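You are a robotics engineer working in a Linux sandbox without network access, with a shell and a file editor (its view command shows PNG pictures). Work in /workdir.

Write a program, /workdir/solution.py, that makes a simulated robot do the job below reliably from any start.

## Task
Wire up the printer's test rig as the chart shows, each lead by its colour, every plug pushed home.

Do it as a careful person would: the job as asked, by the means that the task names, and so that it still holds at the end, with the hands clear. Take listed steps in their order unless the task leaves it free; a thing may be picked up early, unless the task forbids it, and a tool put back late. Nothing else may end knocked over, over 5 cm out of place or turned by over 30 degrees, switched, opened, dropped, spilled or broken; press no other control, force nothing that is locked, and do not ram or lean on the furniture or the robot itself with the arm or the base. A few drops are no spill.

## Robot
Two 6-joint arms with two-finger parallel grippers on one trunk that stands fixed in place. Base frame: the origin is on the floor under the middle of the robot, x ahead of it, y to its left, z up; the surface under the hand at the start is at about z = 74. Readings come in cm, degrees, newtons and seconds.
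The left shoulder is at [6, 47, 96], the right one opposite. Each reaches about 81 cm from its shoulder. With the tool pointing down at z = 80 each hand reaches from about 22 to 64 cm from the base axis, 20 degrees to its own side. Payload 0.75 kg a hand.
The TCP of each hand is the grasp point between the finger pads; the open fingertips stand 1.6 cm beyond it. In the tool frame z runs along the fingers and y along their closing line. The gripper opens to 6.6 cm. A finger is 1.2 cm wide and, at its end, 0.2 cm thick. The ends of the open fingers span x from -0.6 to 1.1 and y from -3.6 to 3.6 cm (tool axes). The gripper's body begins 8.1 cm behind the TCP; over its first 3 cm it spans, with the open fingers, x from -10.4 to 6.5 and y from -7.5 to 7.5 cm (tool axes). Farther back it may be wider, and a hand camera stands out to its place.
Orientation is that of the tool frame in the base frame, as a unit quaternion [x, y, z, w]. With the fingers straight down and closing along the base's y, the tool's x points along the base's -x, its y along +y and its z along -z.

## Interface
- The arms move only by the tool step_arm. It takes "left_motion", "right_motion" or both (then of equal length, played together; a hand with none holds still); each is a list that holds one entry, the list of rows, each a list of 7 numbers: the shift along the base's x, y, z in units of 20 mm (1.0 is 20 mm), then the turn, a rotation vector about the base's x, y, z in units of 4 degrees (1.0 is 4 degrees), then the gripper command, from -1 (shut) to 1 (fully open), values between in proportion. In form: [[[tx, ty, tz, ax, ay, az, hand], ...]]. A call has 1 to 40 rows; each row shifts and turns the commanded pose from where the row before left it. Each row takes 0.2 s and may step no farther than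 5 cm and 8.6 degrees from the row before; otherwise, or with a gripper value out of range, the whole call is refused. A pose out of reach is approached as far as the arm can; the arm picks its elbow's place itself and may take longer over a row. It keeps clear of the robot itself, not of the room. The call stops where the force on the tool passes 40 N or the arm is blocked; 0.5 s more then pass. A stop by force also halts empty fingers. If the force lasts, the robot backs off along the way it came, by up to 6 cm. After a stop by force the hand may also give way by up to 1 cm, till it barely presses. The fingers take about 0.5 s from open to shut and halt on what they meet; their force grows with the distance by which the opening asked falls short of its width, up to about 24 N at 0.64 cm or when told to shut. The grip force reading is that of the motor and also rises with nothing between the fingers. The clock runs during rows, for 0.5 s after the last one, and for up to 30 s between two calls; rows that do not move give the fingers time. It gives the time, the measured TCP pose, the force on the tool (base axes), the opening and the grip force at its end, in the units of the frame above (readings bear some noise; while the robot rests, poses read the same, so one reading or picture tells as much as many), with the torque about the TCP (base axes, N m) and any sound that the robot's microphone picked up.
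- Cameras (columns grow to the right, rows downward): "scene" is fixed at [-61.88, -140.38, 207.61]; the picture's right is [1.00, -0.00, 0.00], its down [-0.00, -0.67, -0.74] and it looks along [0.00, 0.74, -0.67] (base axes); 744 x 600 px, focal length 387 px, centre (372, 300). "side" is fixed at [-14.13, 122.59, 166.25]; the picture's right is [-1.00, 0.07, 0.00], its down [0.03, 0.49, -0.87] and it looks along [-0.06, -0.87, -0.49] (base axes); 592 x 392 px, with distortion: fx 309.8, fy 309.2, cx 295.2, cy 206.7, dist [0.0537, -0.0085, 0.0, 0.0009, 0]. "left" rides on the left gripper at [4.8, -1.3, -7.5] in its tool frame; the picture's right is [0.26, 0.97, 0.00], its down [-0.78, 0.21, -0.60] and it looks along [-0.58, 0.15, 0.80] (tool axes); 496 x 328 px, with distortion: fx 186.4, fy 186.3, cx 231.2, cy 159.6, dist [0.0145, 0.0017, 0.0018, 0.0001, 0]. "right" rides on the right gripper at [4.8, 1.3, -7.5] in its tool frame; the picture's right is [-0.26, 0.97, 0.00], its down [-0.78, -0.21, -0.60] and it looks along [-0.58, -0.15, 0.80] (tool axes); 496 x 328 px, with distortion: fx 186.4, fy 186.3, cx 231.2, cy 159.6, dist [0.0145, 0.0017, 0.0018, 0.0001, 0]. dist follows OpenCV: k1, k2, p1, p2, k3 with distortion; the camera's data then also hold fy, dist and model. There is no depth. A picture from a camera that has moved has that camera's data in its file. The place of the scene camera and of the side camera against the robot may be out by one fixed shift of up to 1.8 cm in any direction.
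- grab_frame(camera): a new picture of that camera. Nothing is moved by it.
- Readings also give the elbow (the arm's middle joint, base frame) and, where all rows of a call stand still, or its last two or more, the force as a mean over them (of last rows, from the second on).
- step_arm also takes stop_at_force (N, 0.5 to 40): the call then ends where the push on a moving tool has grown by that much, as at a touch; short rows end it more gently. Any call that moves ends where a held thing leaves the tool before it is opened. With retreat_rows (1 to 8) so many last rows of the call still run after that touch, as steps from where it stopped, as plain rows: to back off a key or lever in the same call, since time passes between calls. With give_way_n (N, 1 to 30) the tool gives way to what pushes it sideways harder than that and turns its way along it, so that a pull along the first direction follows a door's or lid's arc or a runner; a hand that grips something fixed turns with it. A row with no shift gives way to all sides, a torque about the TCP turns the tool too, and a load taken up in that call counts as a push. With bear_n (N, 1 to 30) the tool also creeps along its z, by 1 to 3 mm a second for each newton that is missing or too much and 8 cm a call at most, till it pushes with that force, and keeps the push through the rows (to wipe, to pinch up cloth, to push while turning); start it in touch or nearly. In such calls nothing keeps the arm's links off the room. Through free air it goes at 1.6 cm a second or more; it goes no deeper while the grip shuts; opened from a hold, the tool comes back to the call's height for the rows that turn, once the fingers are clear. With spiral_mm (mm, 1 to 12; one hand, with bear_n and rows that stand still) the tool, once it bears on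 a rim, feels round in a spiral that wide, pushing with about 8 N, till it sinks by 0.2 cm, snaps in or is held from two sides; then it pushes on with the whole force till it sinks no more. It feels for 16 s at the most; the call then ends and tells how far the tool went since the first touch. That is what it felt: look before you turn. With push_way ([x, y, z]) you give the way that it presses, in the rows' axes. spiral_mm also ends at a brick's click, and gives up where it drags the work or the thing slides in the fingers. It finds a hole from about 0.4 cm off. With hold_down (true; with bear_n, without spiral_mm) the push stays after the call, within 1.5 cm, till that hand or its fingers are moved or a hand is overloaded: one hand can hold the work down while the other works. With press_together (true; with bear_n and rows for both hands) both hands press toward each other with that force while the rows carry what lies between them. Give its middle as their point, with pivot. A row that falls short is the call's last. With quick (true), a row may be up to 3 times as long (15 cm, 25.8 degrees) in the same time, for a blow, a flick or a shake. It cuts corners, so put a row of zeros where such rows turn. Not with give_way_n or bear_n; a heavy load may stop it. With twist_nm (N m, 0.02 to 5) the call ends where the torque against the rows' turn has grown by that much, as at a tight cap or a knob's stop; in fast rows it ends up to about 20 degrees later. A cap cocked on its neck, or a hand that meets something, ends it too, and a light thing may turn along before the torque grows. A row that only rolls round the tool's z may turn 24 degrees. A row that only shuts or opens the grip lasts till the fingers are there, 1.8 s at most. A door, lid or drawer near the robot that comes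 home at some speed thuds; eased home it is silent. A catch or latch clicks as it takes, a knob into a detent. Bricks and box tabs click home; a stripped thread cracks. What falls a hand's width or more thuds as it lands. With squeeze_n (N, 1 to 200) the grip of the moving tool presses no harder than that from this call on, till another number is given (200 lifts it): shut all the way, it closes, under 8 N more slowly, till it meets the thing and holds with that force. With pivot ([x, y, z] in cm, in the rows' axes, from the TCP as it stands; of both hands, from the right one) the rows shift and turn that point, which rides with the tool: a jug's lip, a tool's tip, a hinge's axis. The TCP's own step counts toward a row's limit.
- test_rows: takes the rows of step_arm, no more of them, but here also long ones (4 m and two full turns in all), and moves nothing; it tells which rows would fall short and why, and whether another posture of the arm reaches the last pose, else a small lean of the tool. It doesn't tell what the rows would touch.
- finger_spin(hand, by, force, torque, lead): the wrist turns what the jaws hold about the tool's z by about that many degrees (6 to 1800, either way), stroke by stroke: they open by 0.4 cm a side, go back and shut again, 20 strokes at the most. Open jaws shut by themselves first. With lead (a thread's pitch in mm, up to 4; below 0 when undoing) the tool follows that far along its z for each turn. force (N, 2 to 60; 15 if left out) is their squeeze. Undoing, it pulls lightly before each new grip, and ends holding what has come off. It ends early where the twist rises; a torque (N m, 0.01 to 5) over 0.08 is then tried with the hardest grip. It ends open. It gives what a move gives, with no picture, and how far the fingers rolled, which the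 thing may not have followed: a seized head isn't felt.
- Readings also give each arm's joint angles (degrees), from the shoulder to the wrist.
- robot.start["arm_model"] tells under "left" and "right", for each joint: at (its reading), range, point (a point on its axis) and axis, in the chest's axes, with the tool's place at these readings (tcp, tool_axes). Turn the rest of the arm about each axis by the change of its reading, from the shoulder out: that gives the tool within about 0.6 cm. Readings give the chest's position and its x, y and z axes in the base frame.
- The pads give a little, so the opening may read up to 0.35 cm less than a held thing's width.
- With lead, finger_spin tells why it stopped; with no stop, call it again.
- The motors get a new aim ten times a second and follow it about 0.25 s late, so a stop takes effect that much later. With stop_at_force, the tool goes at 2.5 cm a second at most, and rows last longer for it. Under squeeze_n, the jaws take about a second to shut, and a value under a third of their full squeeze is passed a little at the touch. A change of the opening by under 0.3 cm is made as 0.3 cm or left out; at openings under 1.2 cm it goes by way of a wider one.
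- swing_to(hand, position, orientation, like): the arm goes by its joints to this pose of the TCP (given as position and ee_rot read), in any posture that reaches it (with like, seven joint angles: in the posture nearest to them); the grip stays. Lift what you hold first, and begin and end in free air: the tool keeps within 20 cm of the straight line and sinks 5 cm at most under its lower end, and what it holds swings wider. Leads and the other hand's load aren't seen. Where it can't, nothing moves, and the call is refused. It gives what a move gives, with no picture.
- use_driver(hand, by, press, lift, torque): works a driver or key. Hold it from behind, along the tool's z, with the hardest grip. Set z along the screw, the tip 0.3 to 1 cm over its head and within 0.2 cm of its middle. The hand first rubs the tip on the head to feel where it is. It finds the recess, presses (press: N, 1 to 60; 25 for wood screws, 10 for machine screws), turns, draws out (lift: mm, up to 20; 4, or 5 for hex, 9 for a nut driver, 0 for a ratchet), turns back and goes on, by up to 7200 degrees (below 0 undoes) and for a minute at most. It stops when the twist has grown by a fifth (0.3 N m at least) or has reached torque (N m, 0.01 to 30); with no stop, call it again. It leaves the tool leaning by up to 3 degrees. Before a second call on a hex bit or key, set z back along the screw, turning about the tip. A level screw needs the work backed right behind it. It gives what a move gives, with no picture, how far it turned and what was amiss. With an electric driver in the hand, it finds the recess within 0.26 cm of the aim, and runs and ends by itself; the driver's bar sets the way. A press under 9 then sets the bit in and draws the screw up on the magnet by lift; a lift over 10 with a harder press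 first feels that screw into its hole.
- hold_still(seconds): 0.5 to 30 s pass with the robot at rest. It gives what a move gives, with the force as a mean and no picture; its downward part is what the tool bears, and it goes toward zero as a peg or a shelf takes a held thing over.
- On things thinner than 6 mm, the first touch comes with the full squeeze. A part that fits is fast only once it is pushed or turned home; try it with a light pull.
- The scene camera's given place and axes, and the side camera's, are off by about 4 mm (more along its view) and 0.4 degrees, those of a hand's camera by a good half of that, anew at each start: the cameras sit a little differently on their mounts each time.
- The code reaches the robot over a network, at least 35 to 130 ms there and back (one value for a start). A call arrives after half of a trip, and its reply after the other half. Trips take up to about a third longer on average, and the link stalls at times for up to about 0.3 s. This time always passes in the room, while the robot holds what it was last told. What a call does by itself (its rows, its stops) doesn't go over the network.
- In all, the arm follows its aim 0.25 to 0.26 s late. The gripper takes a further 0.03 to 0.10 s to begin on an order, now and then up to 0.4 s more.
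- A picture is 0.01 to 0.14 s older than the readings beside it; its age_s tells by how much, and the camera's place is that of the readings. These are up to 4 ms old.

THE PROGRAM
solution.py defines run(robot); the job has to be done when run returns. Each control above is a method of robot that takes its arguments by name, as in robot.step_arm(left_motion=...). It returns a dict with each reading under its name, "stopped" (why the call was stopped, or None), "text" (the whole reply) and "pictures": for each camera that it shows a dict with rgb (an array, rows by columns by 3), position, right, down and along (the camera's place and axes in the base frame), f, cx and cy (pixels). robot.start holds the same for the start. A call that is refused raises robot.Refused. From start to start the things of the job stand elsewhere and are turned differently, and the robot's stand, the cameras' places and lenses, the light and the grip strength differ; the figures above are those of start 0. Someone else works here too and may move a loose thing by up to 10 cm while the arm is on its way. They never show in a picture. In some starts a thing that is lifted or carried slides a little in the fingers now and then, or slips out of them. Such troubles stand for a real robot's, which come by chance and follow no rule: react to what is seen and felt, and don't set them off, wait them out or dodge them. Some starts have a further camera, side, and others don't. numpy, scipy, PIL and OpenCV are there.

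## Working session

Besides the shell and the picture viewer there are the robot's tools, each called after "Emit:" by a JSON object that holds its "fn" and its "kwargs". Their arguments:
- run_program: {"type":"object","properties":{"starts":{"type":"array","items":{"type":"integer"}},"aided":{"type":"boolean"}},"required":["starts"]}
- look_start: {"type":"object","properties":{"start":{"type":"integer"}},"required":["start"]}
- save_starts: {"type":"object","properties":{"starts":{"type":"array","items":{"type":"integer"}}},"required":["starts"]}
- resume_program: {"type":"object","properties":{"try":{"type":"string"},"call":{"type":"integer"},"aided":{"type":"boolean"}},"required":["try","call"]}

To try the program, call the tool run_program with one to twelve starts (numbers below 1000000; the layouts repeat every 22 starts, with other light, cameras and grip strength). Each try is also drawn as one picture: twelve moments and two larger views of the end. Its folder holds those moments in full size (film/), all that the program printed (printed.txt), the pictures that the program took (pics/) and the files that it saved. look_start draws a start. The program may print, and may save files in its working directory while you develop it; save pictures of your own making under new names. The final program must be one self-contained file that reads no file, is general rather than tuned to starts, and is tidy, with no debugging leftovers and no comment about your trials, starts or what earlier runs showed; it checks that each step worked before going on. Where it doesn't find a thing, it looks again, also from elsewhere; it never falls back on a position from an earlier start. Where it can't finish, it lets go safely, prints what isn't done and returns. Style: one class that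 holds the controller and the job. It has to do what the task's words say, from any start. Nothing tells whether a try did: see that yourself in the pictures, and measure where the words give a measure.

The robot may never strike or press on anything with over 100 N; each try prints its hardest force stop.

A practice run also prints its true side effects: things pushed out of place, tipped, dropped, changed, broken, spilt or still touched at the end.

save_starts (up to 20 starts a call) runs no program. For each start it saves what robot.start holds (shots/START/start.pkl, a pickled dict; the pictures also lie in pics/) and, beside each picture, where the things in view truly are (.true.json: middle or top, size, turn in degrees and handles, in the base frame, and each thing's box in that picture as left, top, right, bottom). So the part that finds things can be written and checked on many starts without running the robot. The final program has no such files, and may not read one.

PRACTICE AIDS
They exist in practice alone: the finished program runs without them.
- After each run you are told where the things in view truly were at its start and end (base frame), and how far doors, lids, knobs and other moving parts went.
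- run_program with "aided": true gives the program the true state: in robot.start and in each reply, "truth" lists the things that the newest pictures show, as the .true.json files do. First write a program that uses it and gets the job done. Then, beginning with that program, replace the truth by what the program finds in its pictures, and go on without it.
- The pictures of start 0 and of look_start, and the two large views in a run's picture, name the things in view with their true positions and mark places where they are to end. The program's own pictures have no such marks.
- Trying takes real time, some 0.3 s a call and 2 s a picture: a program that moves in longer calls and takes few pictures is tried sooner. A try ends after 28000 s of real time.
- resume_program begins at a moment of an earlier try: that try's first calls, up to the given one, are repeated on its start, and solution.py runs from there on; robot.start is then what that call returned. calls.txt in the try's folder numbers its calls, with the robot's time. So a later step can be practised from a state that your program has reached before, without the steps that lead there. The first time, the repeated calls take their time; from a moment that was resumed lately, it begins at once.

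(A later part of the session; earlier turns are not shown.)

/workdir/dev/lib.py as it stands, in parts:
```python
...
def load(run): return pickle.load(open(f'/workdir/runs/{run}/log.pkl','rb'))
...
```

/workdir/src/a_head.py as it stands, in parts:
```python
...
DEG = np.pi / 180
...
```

```bash
cd /workdir; cat src/c_rig.py src/f_cls.py; cat dev/spy.py dev/e8.py dev/lib.py dev/mk.sh
```

```text
# ---------------------------------------------------------------- the rig in a picture

def rig_edge_table():
    """Rows of point, direction, bright side, weight, and from which side and how far it shows."""
    rows = []

    def line(start, end, count, bright, weight, side=0, margin=0):
        start, span = np.array(start, float), np.subtract(end, start)
        for part in (np.arange(count) + 0.5) / count:
            rows.append([*(start + span * part), *span, *bright, weight, side, margin])

    line((-0.04, -33, 0), (-0.04, 33, 0), 66, (0, 0, -1), 0.5)
    for side in (1, -1):
        line((0, side * PLANK_END, 0.2), (0, side * PLANK_END, 1), 2, (0, side, 0), 0.7, -side)
    for y, width, top, depth in BOXES:
        for z, weight in ((PLANK_TOP, 1.0), (top, 0.4)):
            line((0, y - width / 2 + 0.3, z), (0, y + width / 2 - 0.3, z), round(width * 1.3),
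                 (0, 0, 1), weight)
        for side in (1, -1):
            edge = y + side * width / 2
            line((0, edge, 1.4), (0, edge, 3.4), 4, (0, -side, 0), 1.0, -side)
            line((0.3, edge, PLANK_TOP), (depth, edge, PLANK_TOP), 4, (0, 0, 1), 0.7, side, 2)
    for y, shape in SOCKETS.values():
        middle, half = np.array([0, y, SOCKET_HEIGHT]), np.r_[0, HOLES[shape]] / 2
        for angle in np.arange(0, 360, 45 if shape == 'round' else 90) * DEG:
            out = np.array([0, np.cos(angle), np.sin(angle)])
            along = np.cross((1, 0, 0), out) * half * 0.75
            line(middle + out * half - along, middle + out * half + along,
                 1 if shape == 'round' else 3, out, 1.0)
    return np.array(rows)


RIG_EDGES = rig_edge_table()
RIG_BLOCKS = np.array([[(0.05, y - width / 2 + 0.05, 0), (7, y + width / 2 - 0.05, top - 0.05)]
                       for y, width, top, _ in BOXES])


def rig_edges(picture, to_camera, hidden):
    """The rig's edges that the camera can see."""
    eye = inverse(to_camera)[:3, 3]
    table = RIG_EDGES[RIG_EDGES[:, 10] * (eye[1] - RIG_EDGES[:, 1]) >= RIG_EDGES[:, 11]]
    local = apply(to_camera, table[:, :3])
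    cuts = (RIG_BLOCKS - table[:, None, None, :3]) / (eye - table[:, :3] + 1e-9)[:, None, None]
    behind = (np.maximum(cuts.min(2).max(2), 0) < cuts.max(2).min(2)).any(1)
    table = table[(local[:, 2] > 2) & (np.linalg.norm(local, axis=1) < 48) & ~behind
                  & in_sight(hidden, project(picture, local))]
    pixels, along, bright = (project(picture, apply(to_camera, table[:, :3] + 0.01 * step))
                             for step in (0, table[:, 3:6], table[:, 6:9]))
    normals = (along - pixels)[:, ::-1] * (1, -1)
    normals *= (np.sign((normals * (bright - pixels)).sum(1)) / np.hypot(*normals.T))[:, None]
    return table[:, :3], pixels, normals, table[:, 9]


def rig_guesses(picture, grey, hidden, place, spread):
    """Twists under which the rig's edges roughly meet the picture's, best first."""
    reach, pad = 24, 26
    rise = np.stack(np.gradient(cv2.GaussianBlur(np.log(grey + 15), (0, 0), 1.5))[::-1], -1)
    rise *= ((hidden == 0) / (np.linalg.norm(rise, axis=2) + 0.03))[..., None]
    rise = np.pad(rise, ((pad, pad), (pad, pad), (0, 0))).astype(np.float32)
    windows = np.lib.stride_tricks.sliding_window_view(rise, (2 * reach + 1,) * 2, (0, 1))
    trials = []
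    for twist in np.random.default_rng(0).multivariate_normal(np.zeros(6), spread, 400):
        points, pixels, normals, weights = rig_edges(picture, place(twist), hidden)
        if len(points) >= 30:
            column, row = np.rint(pixels + pad - reach).astype(int).T
            score = np.tensordot((normals * weights[:, None]).astype(np.float32),
                                 windows[row, column, :, ::2, ::2], 2)
            shift = np.array(np.unravel_index(score.argmax(), score.shape))[::-1] * 2 - reach
            trials.append((score.max(), twist, points, pixels + shift))
    for _, twist, points, goal in sorted(trials, key=lambda trial: -trial[0])[:8]:
        for _ in range(3):
            jacobian = slopes(picture, place, twist, points).reshape(-1, 6)
            miss = (goal - project(picture, apply(place(twist), points))).ravel()
            twist = np.linalg.solve(jacobian.T @ jacobian + 50 * np.linalg.inv(spread),
                                    jacobian.T @ (miss + jacobian @ twist))
        yield twist


def fit_mount(picture, grey, camera, gap):
    """The camera's true pose in the tool frame, from the outline of the fingers, or None."""
    def edges(to_camera):
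        found = outline(picture, to_camera, fingers(gap, 1))
        near_tip = found[0][:, 2] > -2.2
        return *(column[near_tip] for column in found), np.ones(near_tip.sum())

    spread = np.diag(np.r_[np.full(3, 0.25), np.full(3, 0.3 * DEG)] ** 2)
    fit = max((fit_edges(picture, grey, lambda twist: inverse(moved(camera, twist)), edges, spread,
                         (12, 8, 5, 3, 2, 2), np.array([x, y, 0, 0, 0, 0]))
               for x, y in product((0, -0.35, 0.35), repeat=2)), key=lambda fit: fit.share)
    return moved(camera, fit.twist) if fit.share > 0.65 else None


class Wiring:
    """Controls both arms and does the job."""

    def __init__(self, robot):
        self.robot, self.reading = robot, robot.start
        self.chest = pose(robot.start['chest position'], np.transpose(robot.start['chest axes']))
        self.arms = {}
        for index, hand in enumerate(SIDES):
            picture = robot.start['pictures'][hand]
            axes = np.transpose([picture[key] for key in ('right', 'down', 'along')])
            camera = pose(picture['position'], Rotation.from_matrix(axes).as_matrix())
            self.arms[hand] = SimpleNamespace(
                model=robot.start['arm_model'][hand], aim=self.read_pose(hand),
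                gap=robot.start[hand + '_finger_gap'], sag=np.zeros(6), slack=np.zeros(6),
                camera=inverse(self.read_pose(hand)) @ camera,
                errors=4 + 18 * index + np.arange(18))
        # Kalman filter over the rig's place and each arm's joint, tool and passing pose errors.
        arm = np.r_[np.full(6, 2 * DEG), np.full(3, 0.25), np.full(3, DEG), DRIFT]
        self.error = np.zeros(40)
        self.spread = np.diag(np.r_[4.0, 8.0, 0.5, 2 * DEG, arm, arm] ** 2)

    # ------------------------------------------------------------ where the hands are

    def read_pose(self, hand):
        rotation = Rotation.from_quat(self.reading[hand + '_ee_rot']).as_matrix()
        return pose(self.reading[hand + '_position'], rotation)

    def joints(self, hand):
        angles = np.radians(self.reading[hand + '_joint angles'])[JOINTS]
        goal = inverse(self.chest) @ self.read_pose(hand)
        return solve_joints(self.arms[hand].model, goal, angles)[0]

    def estimate(self, hand, angles):
        """The tool's true pose in the rig frame, and how the filter's state moves it."""
        tool, jacobian = forward(self.arms[hand].model, angles)
        tool = moved(self.chest @ tool, -SEARCH_ORIGIN)
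        effect = np.zeros((6, len(self.error)))
        effect[:3, :3], effect[:, 3] = np.eye(3), (-tool[1, 3], tool[0, 3], 0, 0, 0, 1)
        effect[:, self.arms[hand].errors] = np.c_[
            jacobian, np.kron(np.eye(2), tool[:3, :3]), np.eye(6)]
        return moved(tool, effect @ self.error), effect

    def tool(self, hand):
        return self.estimate(hand, self.joints(hand))[0]

    def joints_for(self, hand, goal, angles):
        """Joint angles that truly bring the tool to a pose in the rig frame, or None."""
        model = self.arms[hand].model
        for _ in range(40):
            miss = twist_to(goal, self.estimate(hand, angles)[0])
            step = np.linalg.lstsq(forward(model, angles)[1], miss, rcond=None)[0]
            size = np.abs(step).max()
            if size < 1e-4:
                return angles
            angles = angles + step * min(1.0, 0.25 / size)
        return None

    # ------------------------------------------------------------ moving

    def rows_to(self, hand, goal, speed):
        """Rows that take the commanded pose to a goal in the base frame."""
        arm = self.arms[hand]
        twist, arm.aim = twist_to(goal, arm.aim), goal
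        count = 1 + int(max(np.linalg.norm(twist[:3]) / speed,
                            np.linalg.norm(twist[3:]) / (8 * DEG)))
        row = np.r_[twist[:3] / 2 / count, twist[3:] / (4 * DEG) / count, arm.gap / 3.3 - 1]
        return [np.clip(row, -9, [9] * 6 + [1]).tolist()] * count

    def move(self, paths, speed=3.0, force=None):
        """Take each hand through its poses, allowing for the sag and friction of its joints.

        With force, the joints are also wound up so that the fingertips push just that way.
        """
        motions, plans = {}, {}
        for hand, path in paths.items():
            arm, rows = self.arms[hand], []
            angles, slack = self.joints(hand), arm.slack
            for goal in path:
                before, angles = (angles, slack), self.joints_for(hand, goal, angles)
                if angles is None:
                    raise Setback(f'the {hand} hand cannot reach a pose')
                slack = np.clip(slack + 6 * (angles - before[0]), -DEAD_BAND, DEAD_BAND)
                command = angles + arm.sag + slack
                if force is not None:
                    wrench = np.r_[force, np.cross(goal[:3, 2] * 1.4, force)] / 100
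                    command += forward(arm.model, angles)[1].T @ wrench / STIFFNESS
                rows += self.rows_to(hand, self.chest @ forward(arm.model, command)[0], speed)
            motions[hand], plans[hand] = rows, (self.read_pose(hand), *before, command)
        self.play(motions)
        for hand, (start, angles, slack, command) in plans.items():
            arm, now = self.arms[hand], self.joints(hand)
            arm.slack = np.clip(slack + 6 * (now - angles), -DEAD_BAND, DEAD_BAND)
            if force is None and not self.reading['stopped']:
                arm.sag += 0.7 * (command - now - arm.slack - arm.sag)
            travel = np.linalg.norm(twist_to(self.read_pose(hand), start) * (1, 1, 1, 15, 15, 15))
            keep, passing = np.exp(-travel / 25), arm.errors[12:]
            self.error[passing] *= keep
            self.spread[passing] *= keep
            self.spread[:, passing] *= keep
            self.spread[passing, passing] += (1 - keep ** 2) * DRIFT ** 2

    def play(self, motions):
        length = max(map(len, motions.values()))
        self.reading = self.robot.step_arm(**{
            hand + '_motion': [rows + [[0.0] * 6 + rows[-1][6:]] * (length - len(rows))]
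            for hand, rows in motions.items()})
        if 'commanded pose is now' in self.reading['text']:
            for hand in motions:
                self.arms[hand].aim = self.read_pose(hand)

    # ------------------------------------------------------------ looking

    def look(self, hand):
        """Take a hand picture, and correct the hand's pose by the rig's edges in it."""
        arm, gap = self.arms[hand], self.reading[hand + '_finger_gap']
        picture = self.robot.grab_frame(camera=hand)['pictures'][hand]
        grey = cv2.GaussianBlur(picture['rgb'].astype(np.float32).mean(2), (0, 0), 0.7)
        hidden = cover(picture, inverse(arm.camera), fingers(gap), 6)
        tool, effect = self.estimate(hand, self.joints(hand))
        spread = effect @ self.spread @ effect.T + np.diag((DRIFT / 5) ** 2)

        def place(twist):
            return inverse(moved(tool, twist) @ arm.camera)

        def edges(to_camera):
            return rig_edges(picture, to_camera, hidden)

        lost = np.trace(spread[3:, 3:]) > (3 * DEG) ** 2
        guesses = rig_guesses(picture, grey, hidden, place, spread) if lost else []
        fit = max((fit_edges(picture, grey, place, edges, spread, (6, 5, 4, 3, 2, 2), guess)
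                   for guess in (np.zeros(6), *guesses)), key=lambda fit: fit.share * fit.count)
        fixed = fit.share > 0.8 and fit.count > 150 if lost else fit.share > 0.55 and fit.count > 25
        if fixed:
            gain = self.spread @ effect.T @ np.linalg.inv(spread)
            self.error += gain @ fit.twist
            self.spread -= gain @ (spread - fit.spread) @ gain.T
            tool = moved(tool, fit.twist)
        return SimpleNamespace(hand=hand, picture=picture, grey=grey, hidden=hidden, gap=gap, fit=fit,
                               tool=tool, to_camera=inverse(tool @ arm.camera), fixed=fixed)


import pickle as _pickle, time as _time
np.set_printoptions(precision=2, suppress=True, linewidth=200)
class Spy(Wiring):
    def __init__(s, robot):
        s.log = []; s.moves = []; s.tag = ''; super().__init__(robot); s.truth = robot.start.get('truth')
        grab = robot.grab_frame
        class R:
            def __getattr__(_, k): return getattr(robot, k)
            def grab_frame(_, **kw):
                r = grab(**kw); s.truth = r.get('truth'); return r
        s.robot = R()
    def look(s, hand, *a, **k):
        import sys
        v = super().look(hand, *a, **k); f = v.fit; tag = s.tag or sys._getframe(1).f_code.co_name
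        s.log.append(dict(tag=tag, cam=hand, pic={k: v.picture[k] for k in v.picture.keys()}, tool=v.tool, camera=s.arms[hand].camera.copy(), gap=v.gap, fit=vars(f), truth=s.truth, error=s.error.copy(), q=s.joints(hand),
                          read={k: x for k, x in s.reading.items() if k not in ('pictures', 'truth', 'arm_model')}))
        print(f"   [{len(s.log)-1}] {tag} {hand[0]} {v.tool[:3,3]} fit {f.share:.2f} {f.count} {f.twist[:3]} {(f.twist[3:]/DEG).round(1)}")
        return v
    def play(s, motions, **k):
        aims = {h: s.arms[h].aim for h in motions}; super().play(motions, **k); s.truth = s.reading.get('truth') or s.truth
        x = [l for l in s.reading['text'].split('\n') if not l.startswith(('left_', 'right_', 'right j', 'left j', 'chest', 't:', 'stops so'))]
        if x: print('      !!', [l[:130] for l in x])
        for h in motions: s.moves.append(dict(h=h, aim=aims[h], T=s.read_pose(h), q=s.joints(h), F=s.reading[h + '_wrist_force'], stop=s.reading['stopped'], n=len(s.log), rows=len(motions[h])))
    def save(s):
        _pickle.dump(s.moves, open('moves.pkl', 'wb'))
        _pickle.dump(s.log, open('log.pkl', 'wb')); _pickle.dump({k: v for k, v in s.robot.start.items() if k != 'pictures'}, open('start.pkl', 'wb'))
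def run(robot):
    w = Spy(robot); P = lambda x, y, z, p, yaw=0: hand_pose((x, y, z), p * DEG, yaw * DEG)
    try:
        w.tag = 'find'; w.move({h: [P(-14, 15 * s, 20, 22)] for h, s in SIDES.items()})
        for h in ('right', 'left'): w.look(h)
        mid = w.error[1]
        for h in SIDES: w.arms[h].gap = 2.4
        w.move({h: [P(-11, mid + 16 * s, 13, 20)] for h, s in SIDES.items()})
        for h in SIDES: w.look(h)
        w.tag = 'fingers'; w.move({h: [P(-14, mid + 24 * s, 8, -20)] for h, s in SIDES.items()})
        for h in SIDES: w.look(h); w.arms[h].gap = 6.6
        w.tag = 'survey'
        for yl, yr in ((31, -6), (18, -18), (6, -31)):
            w.move({'left': [P(-15, yl + mid * .5, 15, 5)], 'right': [P(-15, yr + mid * .5, 15, 5)]})
            for h in SIDES: w.look(h)
        T = {(t['name'], tuple(t['centre'])): t for l in w.log for t in l['truth'] if 'plug' in t['name']}
        T = sorted(T.values(), key=lambda t: -t['centre'][1]); w.tag = 'above'
        for h, o in (('left', 'right'), ('right', 'left')):
            w.move({o: [P(-18, mid + 38 * SIDES[o], 20, 0)]}); w.arms[h].gap = 3.0
            for t in T:
                if t['centre'][1] * SIDES[h] > 0:
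                    yaw = t['yaw'] + 90 if t['centre'][2] < 74.75 else 10; c = np.array(t['centre']) - SEARCH_ORIGIN + w.error[:3]
                    g = P(c[0] - np.cos(yaw * DEG), c[1] - np.sin(yaw * DEG), 6, 28 if abs(t['centre'][1]) < 18 else 16, yaw)
                    q = w.joints_for(h, g, w.joints(h))
                    if q is None or q[1] > 62 * DEG or c[0] > -3: continue
                    w.move({h: [moved(g,(0,0,2))]}); w.move({h: [g]}); w.look(h)
            w.move({h: [moved(w.tool(h), (-3, 0, 5))]})
        print('rig', SEARCH_ORIGIN - w.error[:3], w.error[3] / DEG)
    finally:
        w.save(); print(' ' * 2500)
import glob,pickle,time,sys,warnings,json
for f in sorted(glob.glob('/workdir/src/[a-e]_*.py')): exec(compile(open(f).read(),f,'exec'))
from mont import mont
np.set_printoptions(precision=2,suppress=True,linewidth=190)
def load(run): return pickle.load(open(f'/workdir/runs/{run}/log.pkl','rb'))
def shot(s): return pickle.load(open(f'/workdir/shots/{s}/start.pkl','rb'))
def tp(r,h): return pose(r[h+'_position'],Rotation.from_quat(r[h+'_ee_rot']).as_matrix())
def NOM(h): s=SIDES[h]; return pose([4.77,-1.28*s,-7.53],turn('ZXZ',(-90-15*s)*DEG,36.6*DEG,np.pi))
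def gray(pic): return cv2.GaussianBlur(pic['rgb'].astype(np.float32).mean(2),(0,0),.7)
def dots(pic,px,sc=2,col=(0,255,255),im=None):
    if im is None: im=cv2.resize(pic['rgb'],None,fx=sc,fy=sc,interpolation=cv2.INTER_CUBIC)
    for q in px: cv2.circle(im,np.int32((q+.5)*sc),1,col,-1)
    return im
#!/bin/bash
cd /workdir && cat src/[a-y]_*.py dev/spy.py dev/$1.py > solution.py && python3 -m py_compile solution.py
```

```bash
cd /workdir; cat dev/t_err.py dev/showlog.py dev/mont.py; cat dev/lay.py; python3 dev/lay.py | head -120
```

```text
from lib import *
import os
out={}; CAL={}
for d in sorted(glob.glob('/workdir/runs/01[01]*')):
    r=os.path.basename(d); L=load(r); st=pickle.load(open(d+'/start.pkl','rb')); ch=pose(st['chest position'],np.transpose(st['chest axes']))
    O=SEARCH_ORIGIN-L[-1]['error'][:3]; O=np.r_[np.round((O[:2]-[53.1,2])/5)*5+[53.1,2],74]
    for h,i in (('left',4),('right',5)):
        X=fit_mount(L[i]['pic'],gray(L[i]['pic']),L[i]['camera'],2.4); X2=fit_mount(L[i+4]['pic'],gray(L[i+4]['pic']),L[i]['camera'],6.6)
        print(r,h,O,None if X is None or X2 is None else twist_to(X,X2)[:3]); X=X2 if X2 is not None else X; V=[]
        for k,l in enumerate(L):
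            if l['cam']!=h: continue
            T=l['tool']@l['camera']@inverse(X); pic=l['pic']; hid=cover(pic,inverse(X),fingers(l['gap']),4); S=np.diag(np.r_[.6,.6,.6,[2*DEG]*3]**2)
            f=fit_edges(pic,gray(pic),lambda t:inverse(moved(T,t)@X),lambda F:rig_edges(pic,F,hid),S,(4,3,2,2,2))
            CAL[r,k]=(X,T,O)
            if f.share>.75 and f.count>25:
                R,J=forward(st['arm_model'][h],l['q']); R=moved(ch@R,-O); V.append(dict(k=k,q=l['q'],R=R,J=J,e=twist_to(moved(T,f.twist),R),P=f.spread))
        out[r,h]=V
pickle.dump(out,open('err.pkl','wb')); pickle.dump(CAL,open('cal.pkl','wb'))
for key in list(out)[:3]:
    for v in out[key]: print(key[1][0],v['k'],(v['q']/DEG).round(0),v['e']*[1,1,1,57,57,57],np.sqrt(np.diag(v['P']))*[1,1,1,57,57,57],np.linalg.solve(v['J'],v['e'])/DEG)
import sys,pickle,cv2,numpy as np
from mont import mont
log=pickle.load(open(sys.argv[1]+'/log.pkl','rb'))
cols,scale=int(sys.argv[2]),float(sys.argv[3])
idx=eval(sys.argv[4]); crop=list(map(int,sys.argv[5].split(','))) if len(sys.argv)>5 else None
ims=[]
for i in idx:
    im=log[i]['pic']['rgb']
    if log[i]['cam'] in('left','right'): im=im[::-1,::-1]
    if crop: im=im[crop[1]:crop[3],crop[0]:crop[2]]
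    ims.append(cv2.resize(im,None,fx=scale,fy=scale,interpolation=cv2.INTER_CUBIC))
mont(ims,cols,'/workdir/v/a.png',[f"{i} {log[i]['tag']}" for i in idx])
import sys, glob, cv2, numpy as np
def mont(ims, cols, out, labels=None):
    h=max(i.shape[0] for i in ims); w=max(i.shape[1] for i in ims)
    rows=(len(ims)+cols-1)//cols
    M=np.zeros((rows*h,cols*w,3),np.uint8)
    for k,i in enumerate(ims):
        if i.ndim==2: i=np.dstack([i]*3)
        i=np.ascontiguousarray(i)
        if labels is not None: cv2.putText(i,str(labels[k]),(4,16),0,0.5,(0,0,0),3); cv2.putText(i,str(labels[k]),(4,16),0,0.5,(255,255,0),1)
        M[k//cols*h:k//cols*h+i.shape[0],k%cols*w:k%cols*w+i.shape[1]]=i
    cv2.imwrite(out,M[:,:,::-1])
if __name__=='__main__':
    out,cols,scale=sys.argv[1],int(sys.argv[2]),float(sys.argv[3])
    fs=sys.argv[4:]
    crop=None
    if ',' in fs[0]: crop=list(map(int,fs[0].split(','))); fs=fs[1:]
    ims=[]
    for f in fs:
        i=cv2.imread(f)[:,:,::-1]
        if 'left' in f or 'right' in f: i=i[::-1,::-1]
        if crop: i=i[crop[1]:crop[3],crop[0]:crop[2]]
        ims.append(cv2.resize(i,None,fx=scale,fy=scale,interpolation=cv2.INTER_CUBIC))
    mont(ims,cols,out,[f.split('/')[-1] for f in fs])
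import json,glob,numpy as np
def things(s):
    out={}
    for f in glob.glob(f'/workdir/shots/{s}/pics/*.true.json'):
        d=json.load(open(f)); d=d['things'] if isinstance(d,dict) else d
        for t in d: out[(t['name'],tuple(t.get('centre',t.get('top',[0]))))]=t
    return list(out.values())
if __name__=='__main__':
  for s in range(22):
    T=things(s); o=[(t['name'][:6],t.get('centre',t.get('top'))) for t in T if 'plug' not in t['name'] and 'lead' not in t['name']]
    print(s,' '.join(f"{t['name'][:3]}({t['centre'][0]:.0f},{t['centre'][1]:.0f},{t['yaw']+90:.0f}{'' if t['centre'][2]==74.6 and t['tilt']==90 else ' z%.1f t%d'%(t['centre'][2],t['tilt'])})" for t in sorted([t for t in T if 'plug' in t['name']],key=lambda t:-t['centre'][1])))
  print([t for t in things(19) if 'green' in t['name']]); print({t['name'] for s in range(22) for t in things(s)})
0 blu(50,36,11) blu(51,31,11) bla(46,15,31) bla(49,10,31) yel(43,1,30 z74.6 t88) yel(46,-3,32) gre(43,-9,-31 z74.6 t89) gre(40,-13,-31 z74.6 t88) red(48,-26,9) red(49,-31,9)
1 blu(35,21,30) blu(38,17,30) bla(41,9,20) bla(43,5,17) yel(42,-3,-5) yel(42,-8,-5) gre(40,-17,-33) gre(37,-21,-33) red(41,-33,11) red(42,-38,11)
2 blu(40,38,15) blu(42,33,15) bla(41,23,-10) bla(40,18,-10) yel(40,9,19) yel(41,4,20 z74.6 t89) gre(39,-2,-14) gre(38,-7,-17) red(41,-15,-30) red(39,-20,-30)
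3 blu(43,33,-3) blu(42,28,-3) bla(50,24,-5) bla(50,19,-6) yel(45,13,25) yel(47,9,25) gre(40,6,2) gre(40,2,2) red(41,-17,24) red(43,-21,24)
4 blu(47,33,30) blu(49,29,32) bla(48,21,-11) bla(47,16,-11) yel(50,8,3) yel(51,3,3) gre(49,-7,17) red(39,-12,-12) gre(50,-12,17) red(38,-17,-13)
5 blu(47,32,-35) blu(44,28,-36) bla(44,17,29) bla(47,13,29) yel(45,6,14) yel(46,1,14) gre(44,-5,1) gre(44,-10,1) red(48,-22,-21) red(46,-27,-21)
6 blu(37,28,-36) blu(34,24,-36) bla(40,14,-36) bla(37,10,-34 z74.6 t88) yel(45,8,-30) yel(43,4,-27) gre(49,3,18) gre(51,-2,18) red(42,-20,-39) red(38,-23,-39)
7 blu(45,45,-17) blu(44,40,-17) bla(48,23,22) bla(50,18,22) yel(47,13,-6 z74.6 t87) yel(47,8,-6) gre(38,2,23) gre(40,-2,23) red(49,-13,11) red(50,-18,11)
8 blu(46,28,-24) blu(44,24,-25) bla(38,12,10) bla(39,7,10) yel(47,7,38) yel(50,3,38) gre(46,-5,-8 z74.6 t88) gre(46,-10,-5) red(47,-19,17) red(48,-24,17)
9 blu(44,35,23) blu(47,31,26) bla(44,26,-5 z74.6 t87) bla(44,22,-3) yel(46,9,-2) yel(46,4,-2) gre(38,1,-6) gre(38,-4,-6) red(47,-13,16) red(48,-17,16)
10 blu(38,21,-31) blu(35,17,-35 z74.6 t87) bla(46,12,-34) bla(44,7,-31) yel(47,-1,-16) yel(46,-6,-16) gre(44,-14,31) gre(45,-17,37 z74.6 t88) red(51,-23,0) red(50,-28,-4)
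11 blu(49,27,17) bla(42,25,35 z74.6 t91) blu(50,22,17) bla(44,21,34) yel(43,7,18) yel(43,5,30) gre(50,-5,-16) gre(49,-10,-17) red(43,-13,17) red(44,-18,17)
12 blu(43,19,6) blu(44,14,6) bla(41,6,45 z74.6 t87) bla(44,2,41) yel(42,-4,-24) yel(40,-7,-26 z74.6 t88) gre(42,-18,-8) gre(41,-23,-9) red(40,-28,-27 z74.6 t89) red(39,-32,-27)
13 blu(48,33,-10) blu(48,28,-10) bla(38,13,16) bla(39,8,18 z74.6 t87) yel(46,6,18) yel(48,2,20) gre(43,-5,-39 z74.6 t88) gre(40,-9,-36) red(46,-25,-24) red(44,-30,-24)
14 blu(44,35,29) blu(46,31,29) bla(40,18,14) yel(48,17,-8) bla(41,13,14) yel(47,12,-8) gre(43,3,-7) gre(43,-2,-7) red(50,-14,-6) red(49,-18,-6)
15 blu(44,36,22) blu(46,31,22) bla(44,26,9) bla(44,21,6) yel(44,13,-21) yel(40,9,-20) gre(45,-0,-26) gre(43,-5,-26) red(50,-12,-15) red(49,-17,-15)
16 blu(51,28,4) blu(51,23,3) bla(41,6,-3) bla(41,2,-6) yel(48,1,-15) yel(47,-4,-13) gre(40,-5,29) gre(43,-10,29) red(40,-16,15) red(41,-21,15)
17 blu(51,20,-4) bla(42,16,27) blu(50,15,-4) bla(44,11,27) yel(48,7,17) yel(49,2,17) gre(43,-6,-8) gre(42,-11,-8) red(50,-23,-19) red(48,-28,-20)
18 blu(49,28,14) blu(51,23,14) bla(49,13,32) bla(52,8,32) yel(46,6,22) yel(47,1,23) gre(49,-12,11) gre(50,-16,11) red(50,-24,10) red(51,-29,9)
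19 blu(51,26,-37) blu(48,22,-37) bla(39,7,-20) yel(46,6,-24) bla(37,2,-21) yel(44,1,-24) gre(45,-6,-69 z74.8 t89) gre(45,-9,0 z74.8 t90) red(44,-18,-29) red(42,-22,-28)
20 blu(39,29,-18) blu(37,24,-18) bla(46,16,4) bla(46,12,4) yel(43,6,23) yel(45,1,23) gre(49,-14,15) red(40,-17,24) gre(51,-19,15) red(42,-22,24)
21 blu(47,28,-25) blu(45,23,-25) bla(42,15,20) bla(44,10,20) yel(44,2,-1) yel(44,-3,-1) gre(48,-13,-23) gre(46,-18,-23) red(50,-24,6) red(50,-28,6)
[{'name': 'green lead', 'centre': [33.9, -9.9, 75.6], 'corners': [[25.7, -11.6, 76.1], [25.7, -11.6, 76.1], [43.0, -9.6, 74.8], [42.6, -6.8, 74.8]], 'top_z': 78.6, 'box': [42, -13, 103, 86]}, {'name': 'green plug', 'centre': [44.9, -5.9, 74.8], 'size': [1.6, 1.2, 3.3], 'yaw': -159.0, 'tilt': 89, 'foot_top_z': [74.0, 75.6], 'box': [101, 86, 116, 105]}, {'name': 'green plug', 'centre': [45.4, -9.2, 74.8], 'size': [1.6, 1.2, 3.3], 'yaw': -90.0, 'tilt': 90, 'foot_top_z': [74.0, 75.6], 'box': [81, 84, 97, 106]}]
{'yellow plug', 'star nut', 'red lead', 'green plug', 'blue plug', 'black lead', 'thumb nut', 'red plug', 'yellow lead', 'green lead', 'blue lead', 'wiring chart', 'black plug'}
```

View /workdir/start0/pics/000_side.png

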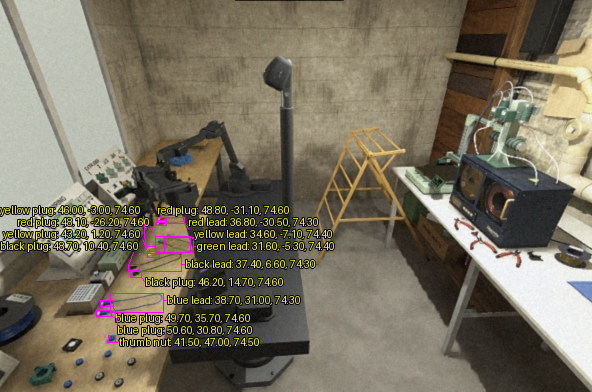

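```bash
cd /workdir; python3 dev/showlog.py runs/010_start11 3 1 "[0,2,4,6,8,10,7,9,11,12,13,16]"; ls runs
```

```text
003_start5
004_start1
004_start13
004_start16
005_start5
006_start5
007_start5
008_start5
008_start6
009_start5
010_start1
010_start10
010_start11
010_start13
010_start19
010_start7
011_start12
011_start14
011_start17
011_start18
011_start2
011_start4
011_start6
011_start8
```

View /workdir/v/a.png

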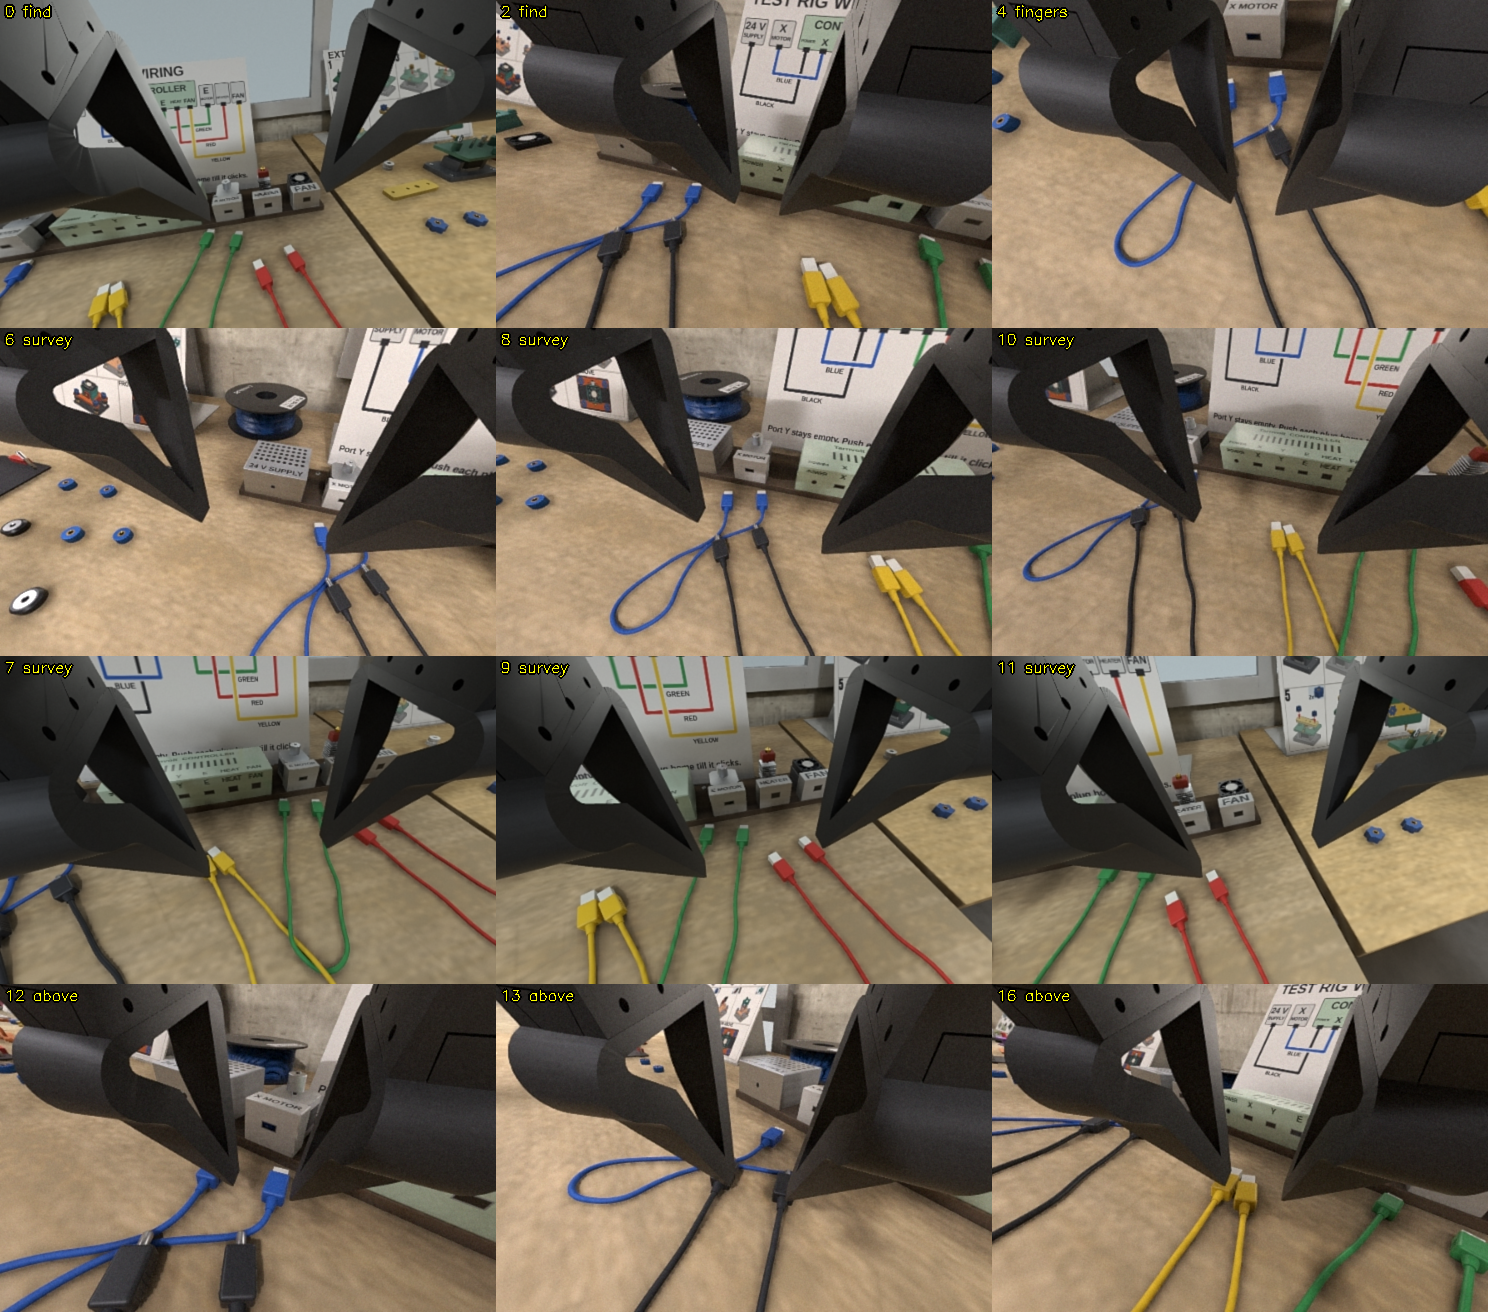

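```bash
cd /workdir/dev; cat > t_err2.py <<'E'
from lib import *
from scipy.optimize import minimize
D=pickle.load(open('err.pkl','rb'))
print(sum(len(v) for v in D.values()))
Q=np.array([v['q'] for V in D.values() for v in V]); print(Q.mean(0)/DEG,Q.std(0)/DEG); Q0=Q.mean(0)
def feats(v):
    J=v['J'];R=v['R'][:3,:3]
    return dict(off=J,tool=np.kron(np.eye(2),R),gear=J*(v['q']-Q0),flex=J*(J[2]/100),base=np.c_[np.eye(6)[:,:3],np.r_[np.cross(np.eye(3),v['R'][:3,3]).T,np.eye(3)]])
for V in D.values():
    for v in V: v['F']=feats(v)
U=np.r_[1,1,1,DEG,DEG,DEG]
units=dict(off=np.full(6,DEG),tool=U*.3,gear=np.full(6,DEG),flex=np.full(6,DEG),base=U*.2,drift=U*.2)
def nll(p,names,mean,ret=False):
    sd={n:np.exp(p[6*i:6*i+6])*units[n] for i,n in enumerate(names+['drift'])}; tot=0; A=0;b=0;c=0; L=np.exp(p[-1])*25
    for V in D.values():
        if not V: continue
        F=np.vstack([np.hstack([v['F'][n]*sd[n] for n in names]) for v in V]); K=F@F.T; n=len(V)
        P=np.array([v['R'][:3,3] for v in V]); d=np.linalg.norm(P[:,None]-P,axis=2)
        K=K+np.kron(np.exp(-d/L),np.diag(sd['drift']**2))
        for i,v in enumerate(V): K[6*i:6*i+6,6*i:6*i+6]+=v['P']*2
        e=np.concatenate([v['e'] for v in V]); Ki=np.linalg.inv(K); tot+=np.linalg.slogdet(K)[1]+e@Ki@e
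        if mean:
            M=np.vstack([np.hstack([v['F'][n]*units[n] for n in mean]) for v in V]); A=A+M.T@Ki@M; b=b+M.T@Ki@e
    m=None
    if mean: m=np.linalg.solve(A+np.eye(len(b))*.05,b); tot-=b@m
    return (tot/2,sd,m,np.sqrt(np.diag(np.linalg.inv(A+np.eye(len(b))*.05))) if mean else 0,L) if ret else tot/2+.02*(p**2).sum()
for names,mean in ((['off','tool'],[]),(['off','tool','gear','flex','base'],['off','tool','gear','flex'])):
    r=minimize(nll,np.zeros(6*len(names)+7),args=(names,mean),method='L-BFGS-B',options=dict(maxiter=40))
    t,sd,m,ms,L=nll(r.x,names,mean,True); print(names,mean,round(t,1),L)
    for n in sd: print('  ',n,sd[n]/(U if n in('tool','base','drift') else DEG))
    if mean:
        for i,n in enumerate(mean): print('  mean',n,m[6*i:6*i+6],ms[6*i:6*i+6])
E
time python3 t_err2.py
```

```text
254
[ 45.97  25.69  97.97 -16.98  50.16  58.8 ] [11.52 13.84 17.51 15.39 14.7  25.3 ]
['off', 'tool'] [] -4399.1 1671.4219795476133
   off [0.43 0.64 0.24 1.62 1.13 2.04]
   tool [0.08 0.17 0.24 0.02 0.02 0.34]
   drift [1.26 0.58 1.01 0.62 1.83 0.04]
['off', 'tool', 'gear', 'flex', 'base'] ['off', 'tool', 'gear', 'flex'] -4824.8 3.070255532488695
   off [0.47 0.06 0.21 1.54 1.   2.06]
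   tool [0.03 0.01 0.15 0.09 0.03 0.36]
   gear [0.01 0.02 0.03 0.02 0.03 0.02]
   flex [1.   0.03 0.5  0.33 0.83 1.  ]
   base [0.37 1.08 0.02 0.18 2.13 0.25]
   drift [0.03 0.03 0.01 0.06 0.09 0.05]
  mean off [ 0.07 -0.04 -0.13 -0.1  -0.26 -0.26] [0.1  0.14 0.12 0.3  0.2  0.4 ]
  mean tool [-0.12  0.09 -0.25  0.11  0.12 -0.03] [0.07 0.06 0.15 0.11 0.13 1.29]
  mean gear [-0.15  0.02  0.04 -0.16 -0.13 -0.14] [0.04 0.06 0.04 0.07 0.06 0.05]
  mean flex [ 0.   -0.21 -0.22  0.98  0.85  0.02] [4.47 0.31 0.38 0.49 0.57 4.47]
real	0m27.328s
user	0m34.533s
sys	0m0.080s
```

```bash
cd /workdir/dev; sed -i "s/^for names,mean in .*/for names,mean in eval(sys.argv[1]):/" t_err2.py; python3 t_err2.py "[(['off','tool','base'],['base','tool']),(['off','tool','base'],['off','tool','gear','flex','base'])]"
cat > t_err3.py <<'E'
exec(open('t_err2.py').read().split('def nll')[0])
sd=dict(off=np.array([.5,.3,.3,1.5,1,2])*DEG,tool=U*[.1,.1,.2,.1,.1,.3],base=U*[1,1,.5,1,2,1])
for key,V in D.items():
    F=np.vstack([np.hstack([v['F'][n]*sd[n] for n in sd]) for v in V]); K=F@F.T+np.kron(np.eye(len(V)),np.diag((U*[.03,.03,.03,.07,.07,.07])**2))
    for i,v in enumerate(V): K[6*i:6*i+6,6*i:6*i+6]+=v['P']*2
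    e=np.concatenate([v['e'] for v in V]); x=F.T@np.linalg.solve(K,e)*np.concatenate(list(sd.values()))
    print(key,len(V),x[:6]/DEG,x[12:]/U)
E
python3 t_err3.py
```

```text
254
[ 45.97  25.69  97.97 -16.98  50.16  58.8 ] [11.52 13.84 17.51 15.39 14.7  25.3 ]
['off', 'tool', 'base'] ['base', 'tool'] -4855.7 5.765103818672566
   off [0.48 0.03 0.26 1.54 1.05 2.08]
   tool [0.07 0.01 0.16 0.14 0.08 0.32]
   base [0.36 1.05 0.02 0.19 0.15 0.22]
   drift [0.04 0.03 0.02 0.06 0.1  0.05]
  mean base [-0.62  0.92 -0.1   0.08 11.19  0.14] [0.4  1.02 0.16 0.2  0.28 0.4 ]
  mean tool [-0.02  0.04 -0.26  0.1  -0.37  0.03] [0.07 0.06 0.13 0.13 0.1  1.3 ]
['off', 'tool', 'base'] ['off', 'tool', 'gear', 'flex', 'base'] -4878.5 3.5559033358844236
   off [0.47 0.02 0.25 1.54 1.01 2.06]
   tool [0.06 0.01 0.16 0.08 0.08 0.32]
   base [0.36 1.06 0.02 0.21 0.16 0.24]
   drift [0.04 0.03 0.02 0.06 0.08 0.04]
  mean off [ 0.06  0.35 -0.33 -0.11 -0.34 -0.22] [0.11 0.2  0.14 0.3  0.2  0.4 ]
  mean tool [-0.1   0.1   0.2   0.09  0.02 -0.  ] [0.08 0.06 0.21 0.1  0.15 1.28]
  mean gear [-0.16  0.07  0.05 -0.19 -0.17 -0.17] [0.04 0.07 0.04 0.07 0.06 0.05]
  mean flex [ 0.    0.2  -0.75  0.49  0.06  0.02] [4.47 0.35 0.42 0.51 0.58 4.47]
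  mean base [-0.85  0.86  1.43  0.04 10.45  0.13] [0.43 1.03 0.5  0.22 0.35 0.41]
254
[ 45.97  25.69  97.97 -16.98  50.16  58.8 ] [11.52 13.84 17.51 15.39 14.7  25.3 ]
('010_start1', 'left') 8 [-0.15 -0.09 -0.18  1.92 -0.66 -0.83] [ 0.03  0.36  0.12 -0.43  2.49  0.33]
('010_start1', 'right') 12 [-0.21  0.16  0.5   1.27  0.71 -0.81] [ 0.69 -0.12  0.35  0.23  2.38 -0.28]
('010_start10', 'left') 10 [ 0.19  0.19  0.01 -1.21 -1.79 -4.51] [-0.66 -0.15  0.2  -0.09  1.83 -0.07]
('010_start10', 'right') 10 [-0.15 -0.03 -0.28  0.96  2.11 -0.36] [ 0.55 -0.09 -0.2   0.4   2.43 -0.12]
('010_start11', 'left') 10 [-0.68  0.15 -0.27 -0.2   0.37  2.77] [-0.36  4.41 -0.05 -0.41  2.06 -0.67]
('010_start11', 'right') 4 [ 0.45 -0.12 -0.22 -2.38 -1.19 -2.95] [-1.47 -1.41  0.04  0.28  1.82  1.42]
('010_start13', 'left') 12 [-0.07  0.39  0.35  0.37 -0.18  0.53] [0.26 0.08 0.39 0.04 1.35 0.03]
('010_start13', 'right') 8 [ 0.17 -0.01 -0.08 -0.7  -1.35  1.42] [-0.64  0.16  0.16  0.13  2.54  0.01]
('010_start19', 'left') 11 [ 0.02  0.1   0.1  -0.52  1.4  -0.35] [ 0.38 -0.17  0.18 -0.14  2.06 -0.25]
('010_start19', 'right') 10 [-0.22  0.35  0.15  1.35 -1.38 -0.65] [ 0.03 -0.44  0.44  0.11  1.63 -0.49]
('010_start7', 'left') 11 [-0.09  0.37 -0.15  0.98 -0.82  0.72] [-0.17  0.22  0.31 -0.18  2.22  0.3 ]
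('010_start7', 'right') 7 [ 0.32  0.24  0.37 -2.67 -0.34 -0.45] [-0.27  0.57  0.16 -0.15  1.66  0.54]
('011_start12', 'left') 9 [-0.11  0.06  0.04  1.1  -1.36  2.01] [-0.17  0.35 -0.04  0.11  2.05  0.33]
('011_start12', 'right') 11 [ 0.04  0.05 -0.01 -0.79  0.27  0.98] [-0.03  0.12 -0.09  0.01  2.32  0.05]
('011_start14', 'left') 13 [ 0.13  0.29  0.06 -1.42  0.34  1.26] [ 0.09 -0.35  0.19  0.07  2.13 -0.3 ]
('011_start14', 'right') 6 [ 0.08  0.21 -0.11 -0.65 -0.2  -2.68] [-0.21  0.1   0.09 -0.17  2.09  0.02]
('011_start17', 'left') 8 [-0.    0.08 -0.49  0.77 -0.92  0.13] [-0.49  0.2  -0.05 -0.32  2.65  0.24]
('011_start17', 'right') 9 [ 0.14  0.13  0.39 -2.92  0.99  4.76] [ 0.31  0.65  0.11 -0.16  1.96  0.31]
('011_start18', 'left') 8 [ 0.12 -0.03  0.2  -1.33 -0.52  0.79] [-0.22 -0.17  0.01 -0.    2.18 -0.15]
('011_start18', 'right') 7 [-0.27  0.1  -0.09  1.37  0.32 -0.9 ] [ 0.35 -0.29  0.18  0.3   2.34 -0.54]
('011_start2', 'left') 11 [ 0.35  0.12 -0.08 -3.16 -0.87  0.2 ] [-0.71 -0.58 -0.05  0.07  1.94 -0.47]
('011_start2', 'right') 10 [-0.18  0.05 -0.42  1.28  0.63 -1.79] [ 0.21 -0.22  0.04  0.23  2.29 -0.37]
('011_start4', 'left') 10 [-0.09  0.29 -0.07  1.17 -1.47 -1.57] [-0.28  0.37  0.25 -0.08  2.11  0.25]
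('011_start4', 'right') 9 [ 0.08  0.04  0.22 -0.79 -0.48  1.16] [-0.14  0.39 -0.03 -0.04  2.33 -0.14]
('011_start6', 'left') 13 [-0.27  0.36 -0.38  2.79 -1.94 -4.58] [-0.21  0.82  0.17 -0.13  2.22  0.57]
('011_start6', 'right') 7 [-0.08 -0.01  0.24  0.74 -1.17 -1.53] [-0.09 -0.17  0.18  0.05  1.91 -0.26]
('011_start8', 'left') 10 [ 0.06  0.24  0.09 -0.65  1.01 -0.65] [ 0.37 -0.19  0.12  0.02  1.59 -0.39]Traceback (most recent call last):
  File "/workdir/dev/t_err3.py", line 4, in <module>
    F=np.vstack([np.hstack([v['F'][n]*sd[n] for n in sd]) for v in V]); K=F@F.T+np.kron(np.eye(len(V)),np.diag((U*[.03,.03,.03,.07,.07,.07])**2))
    return _nx.concatenate(arrs, 0, dtype=dtype, casting=casting)
           ~~~~~~~~~~~~~~~^^^^^^^^^^^^^^^^^^^^^^^^^^^^^^^^^^^^^^^
ValueError: need at least one array to concatenate
```

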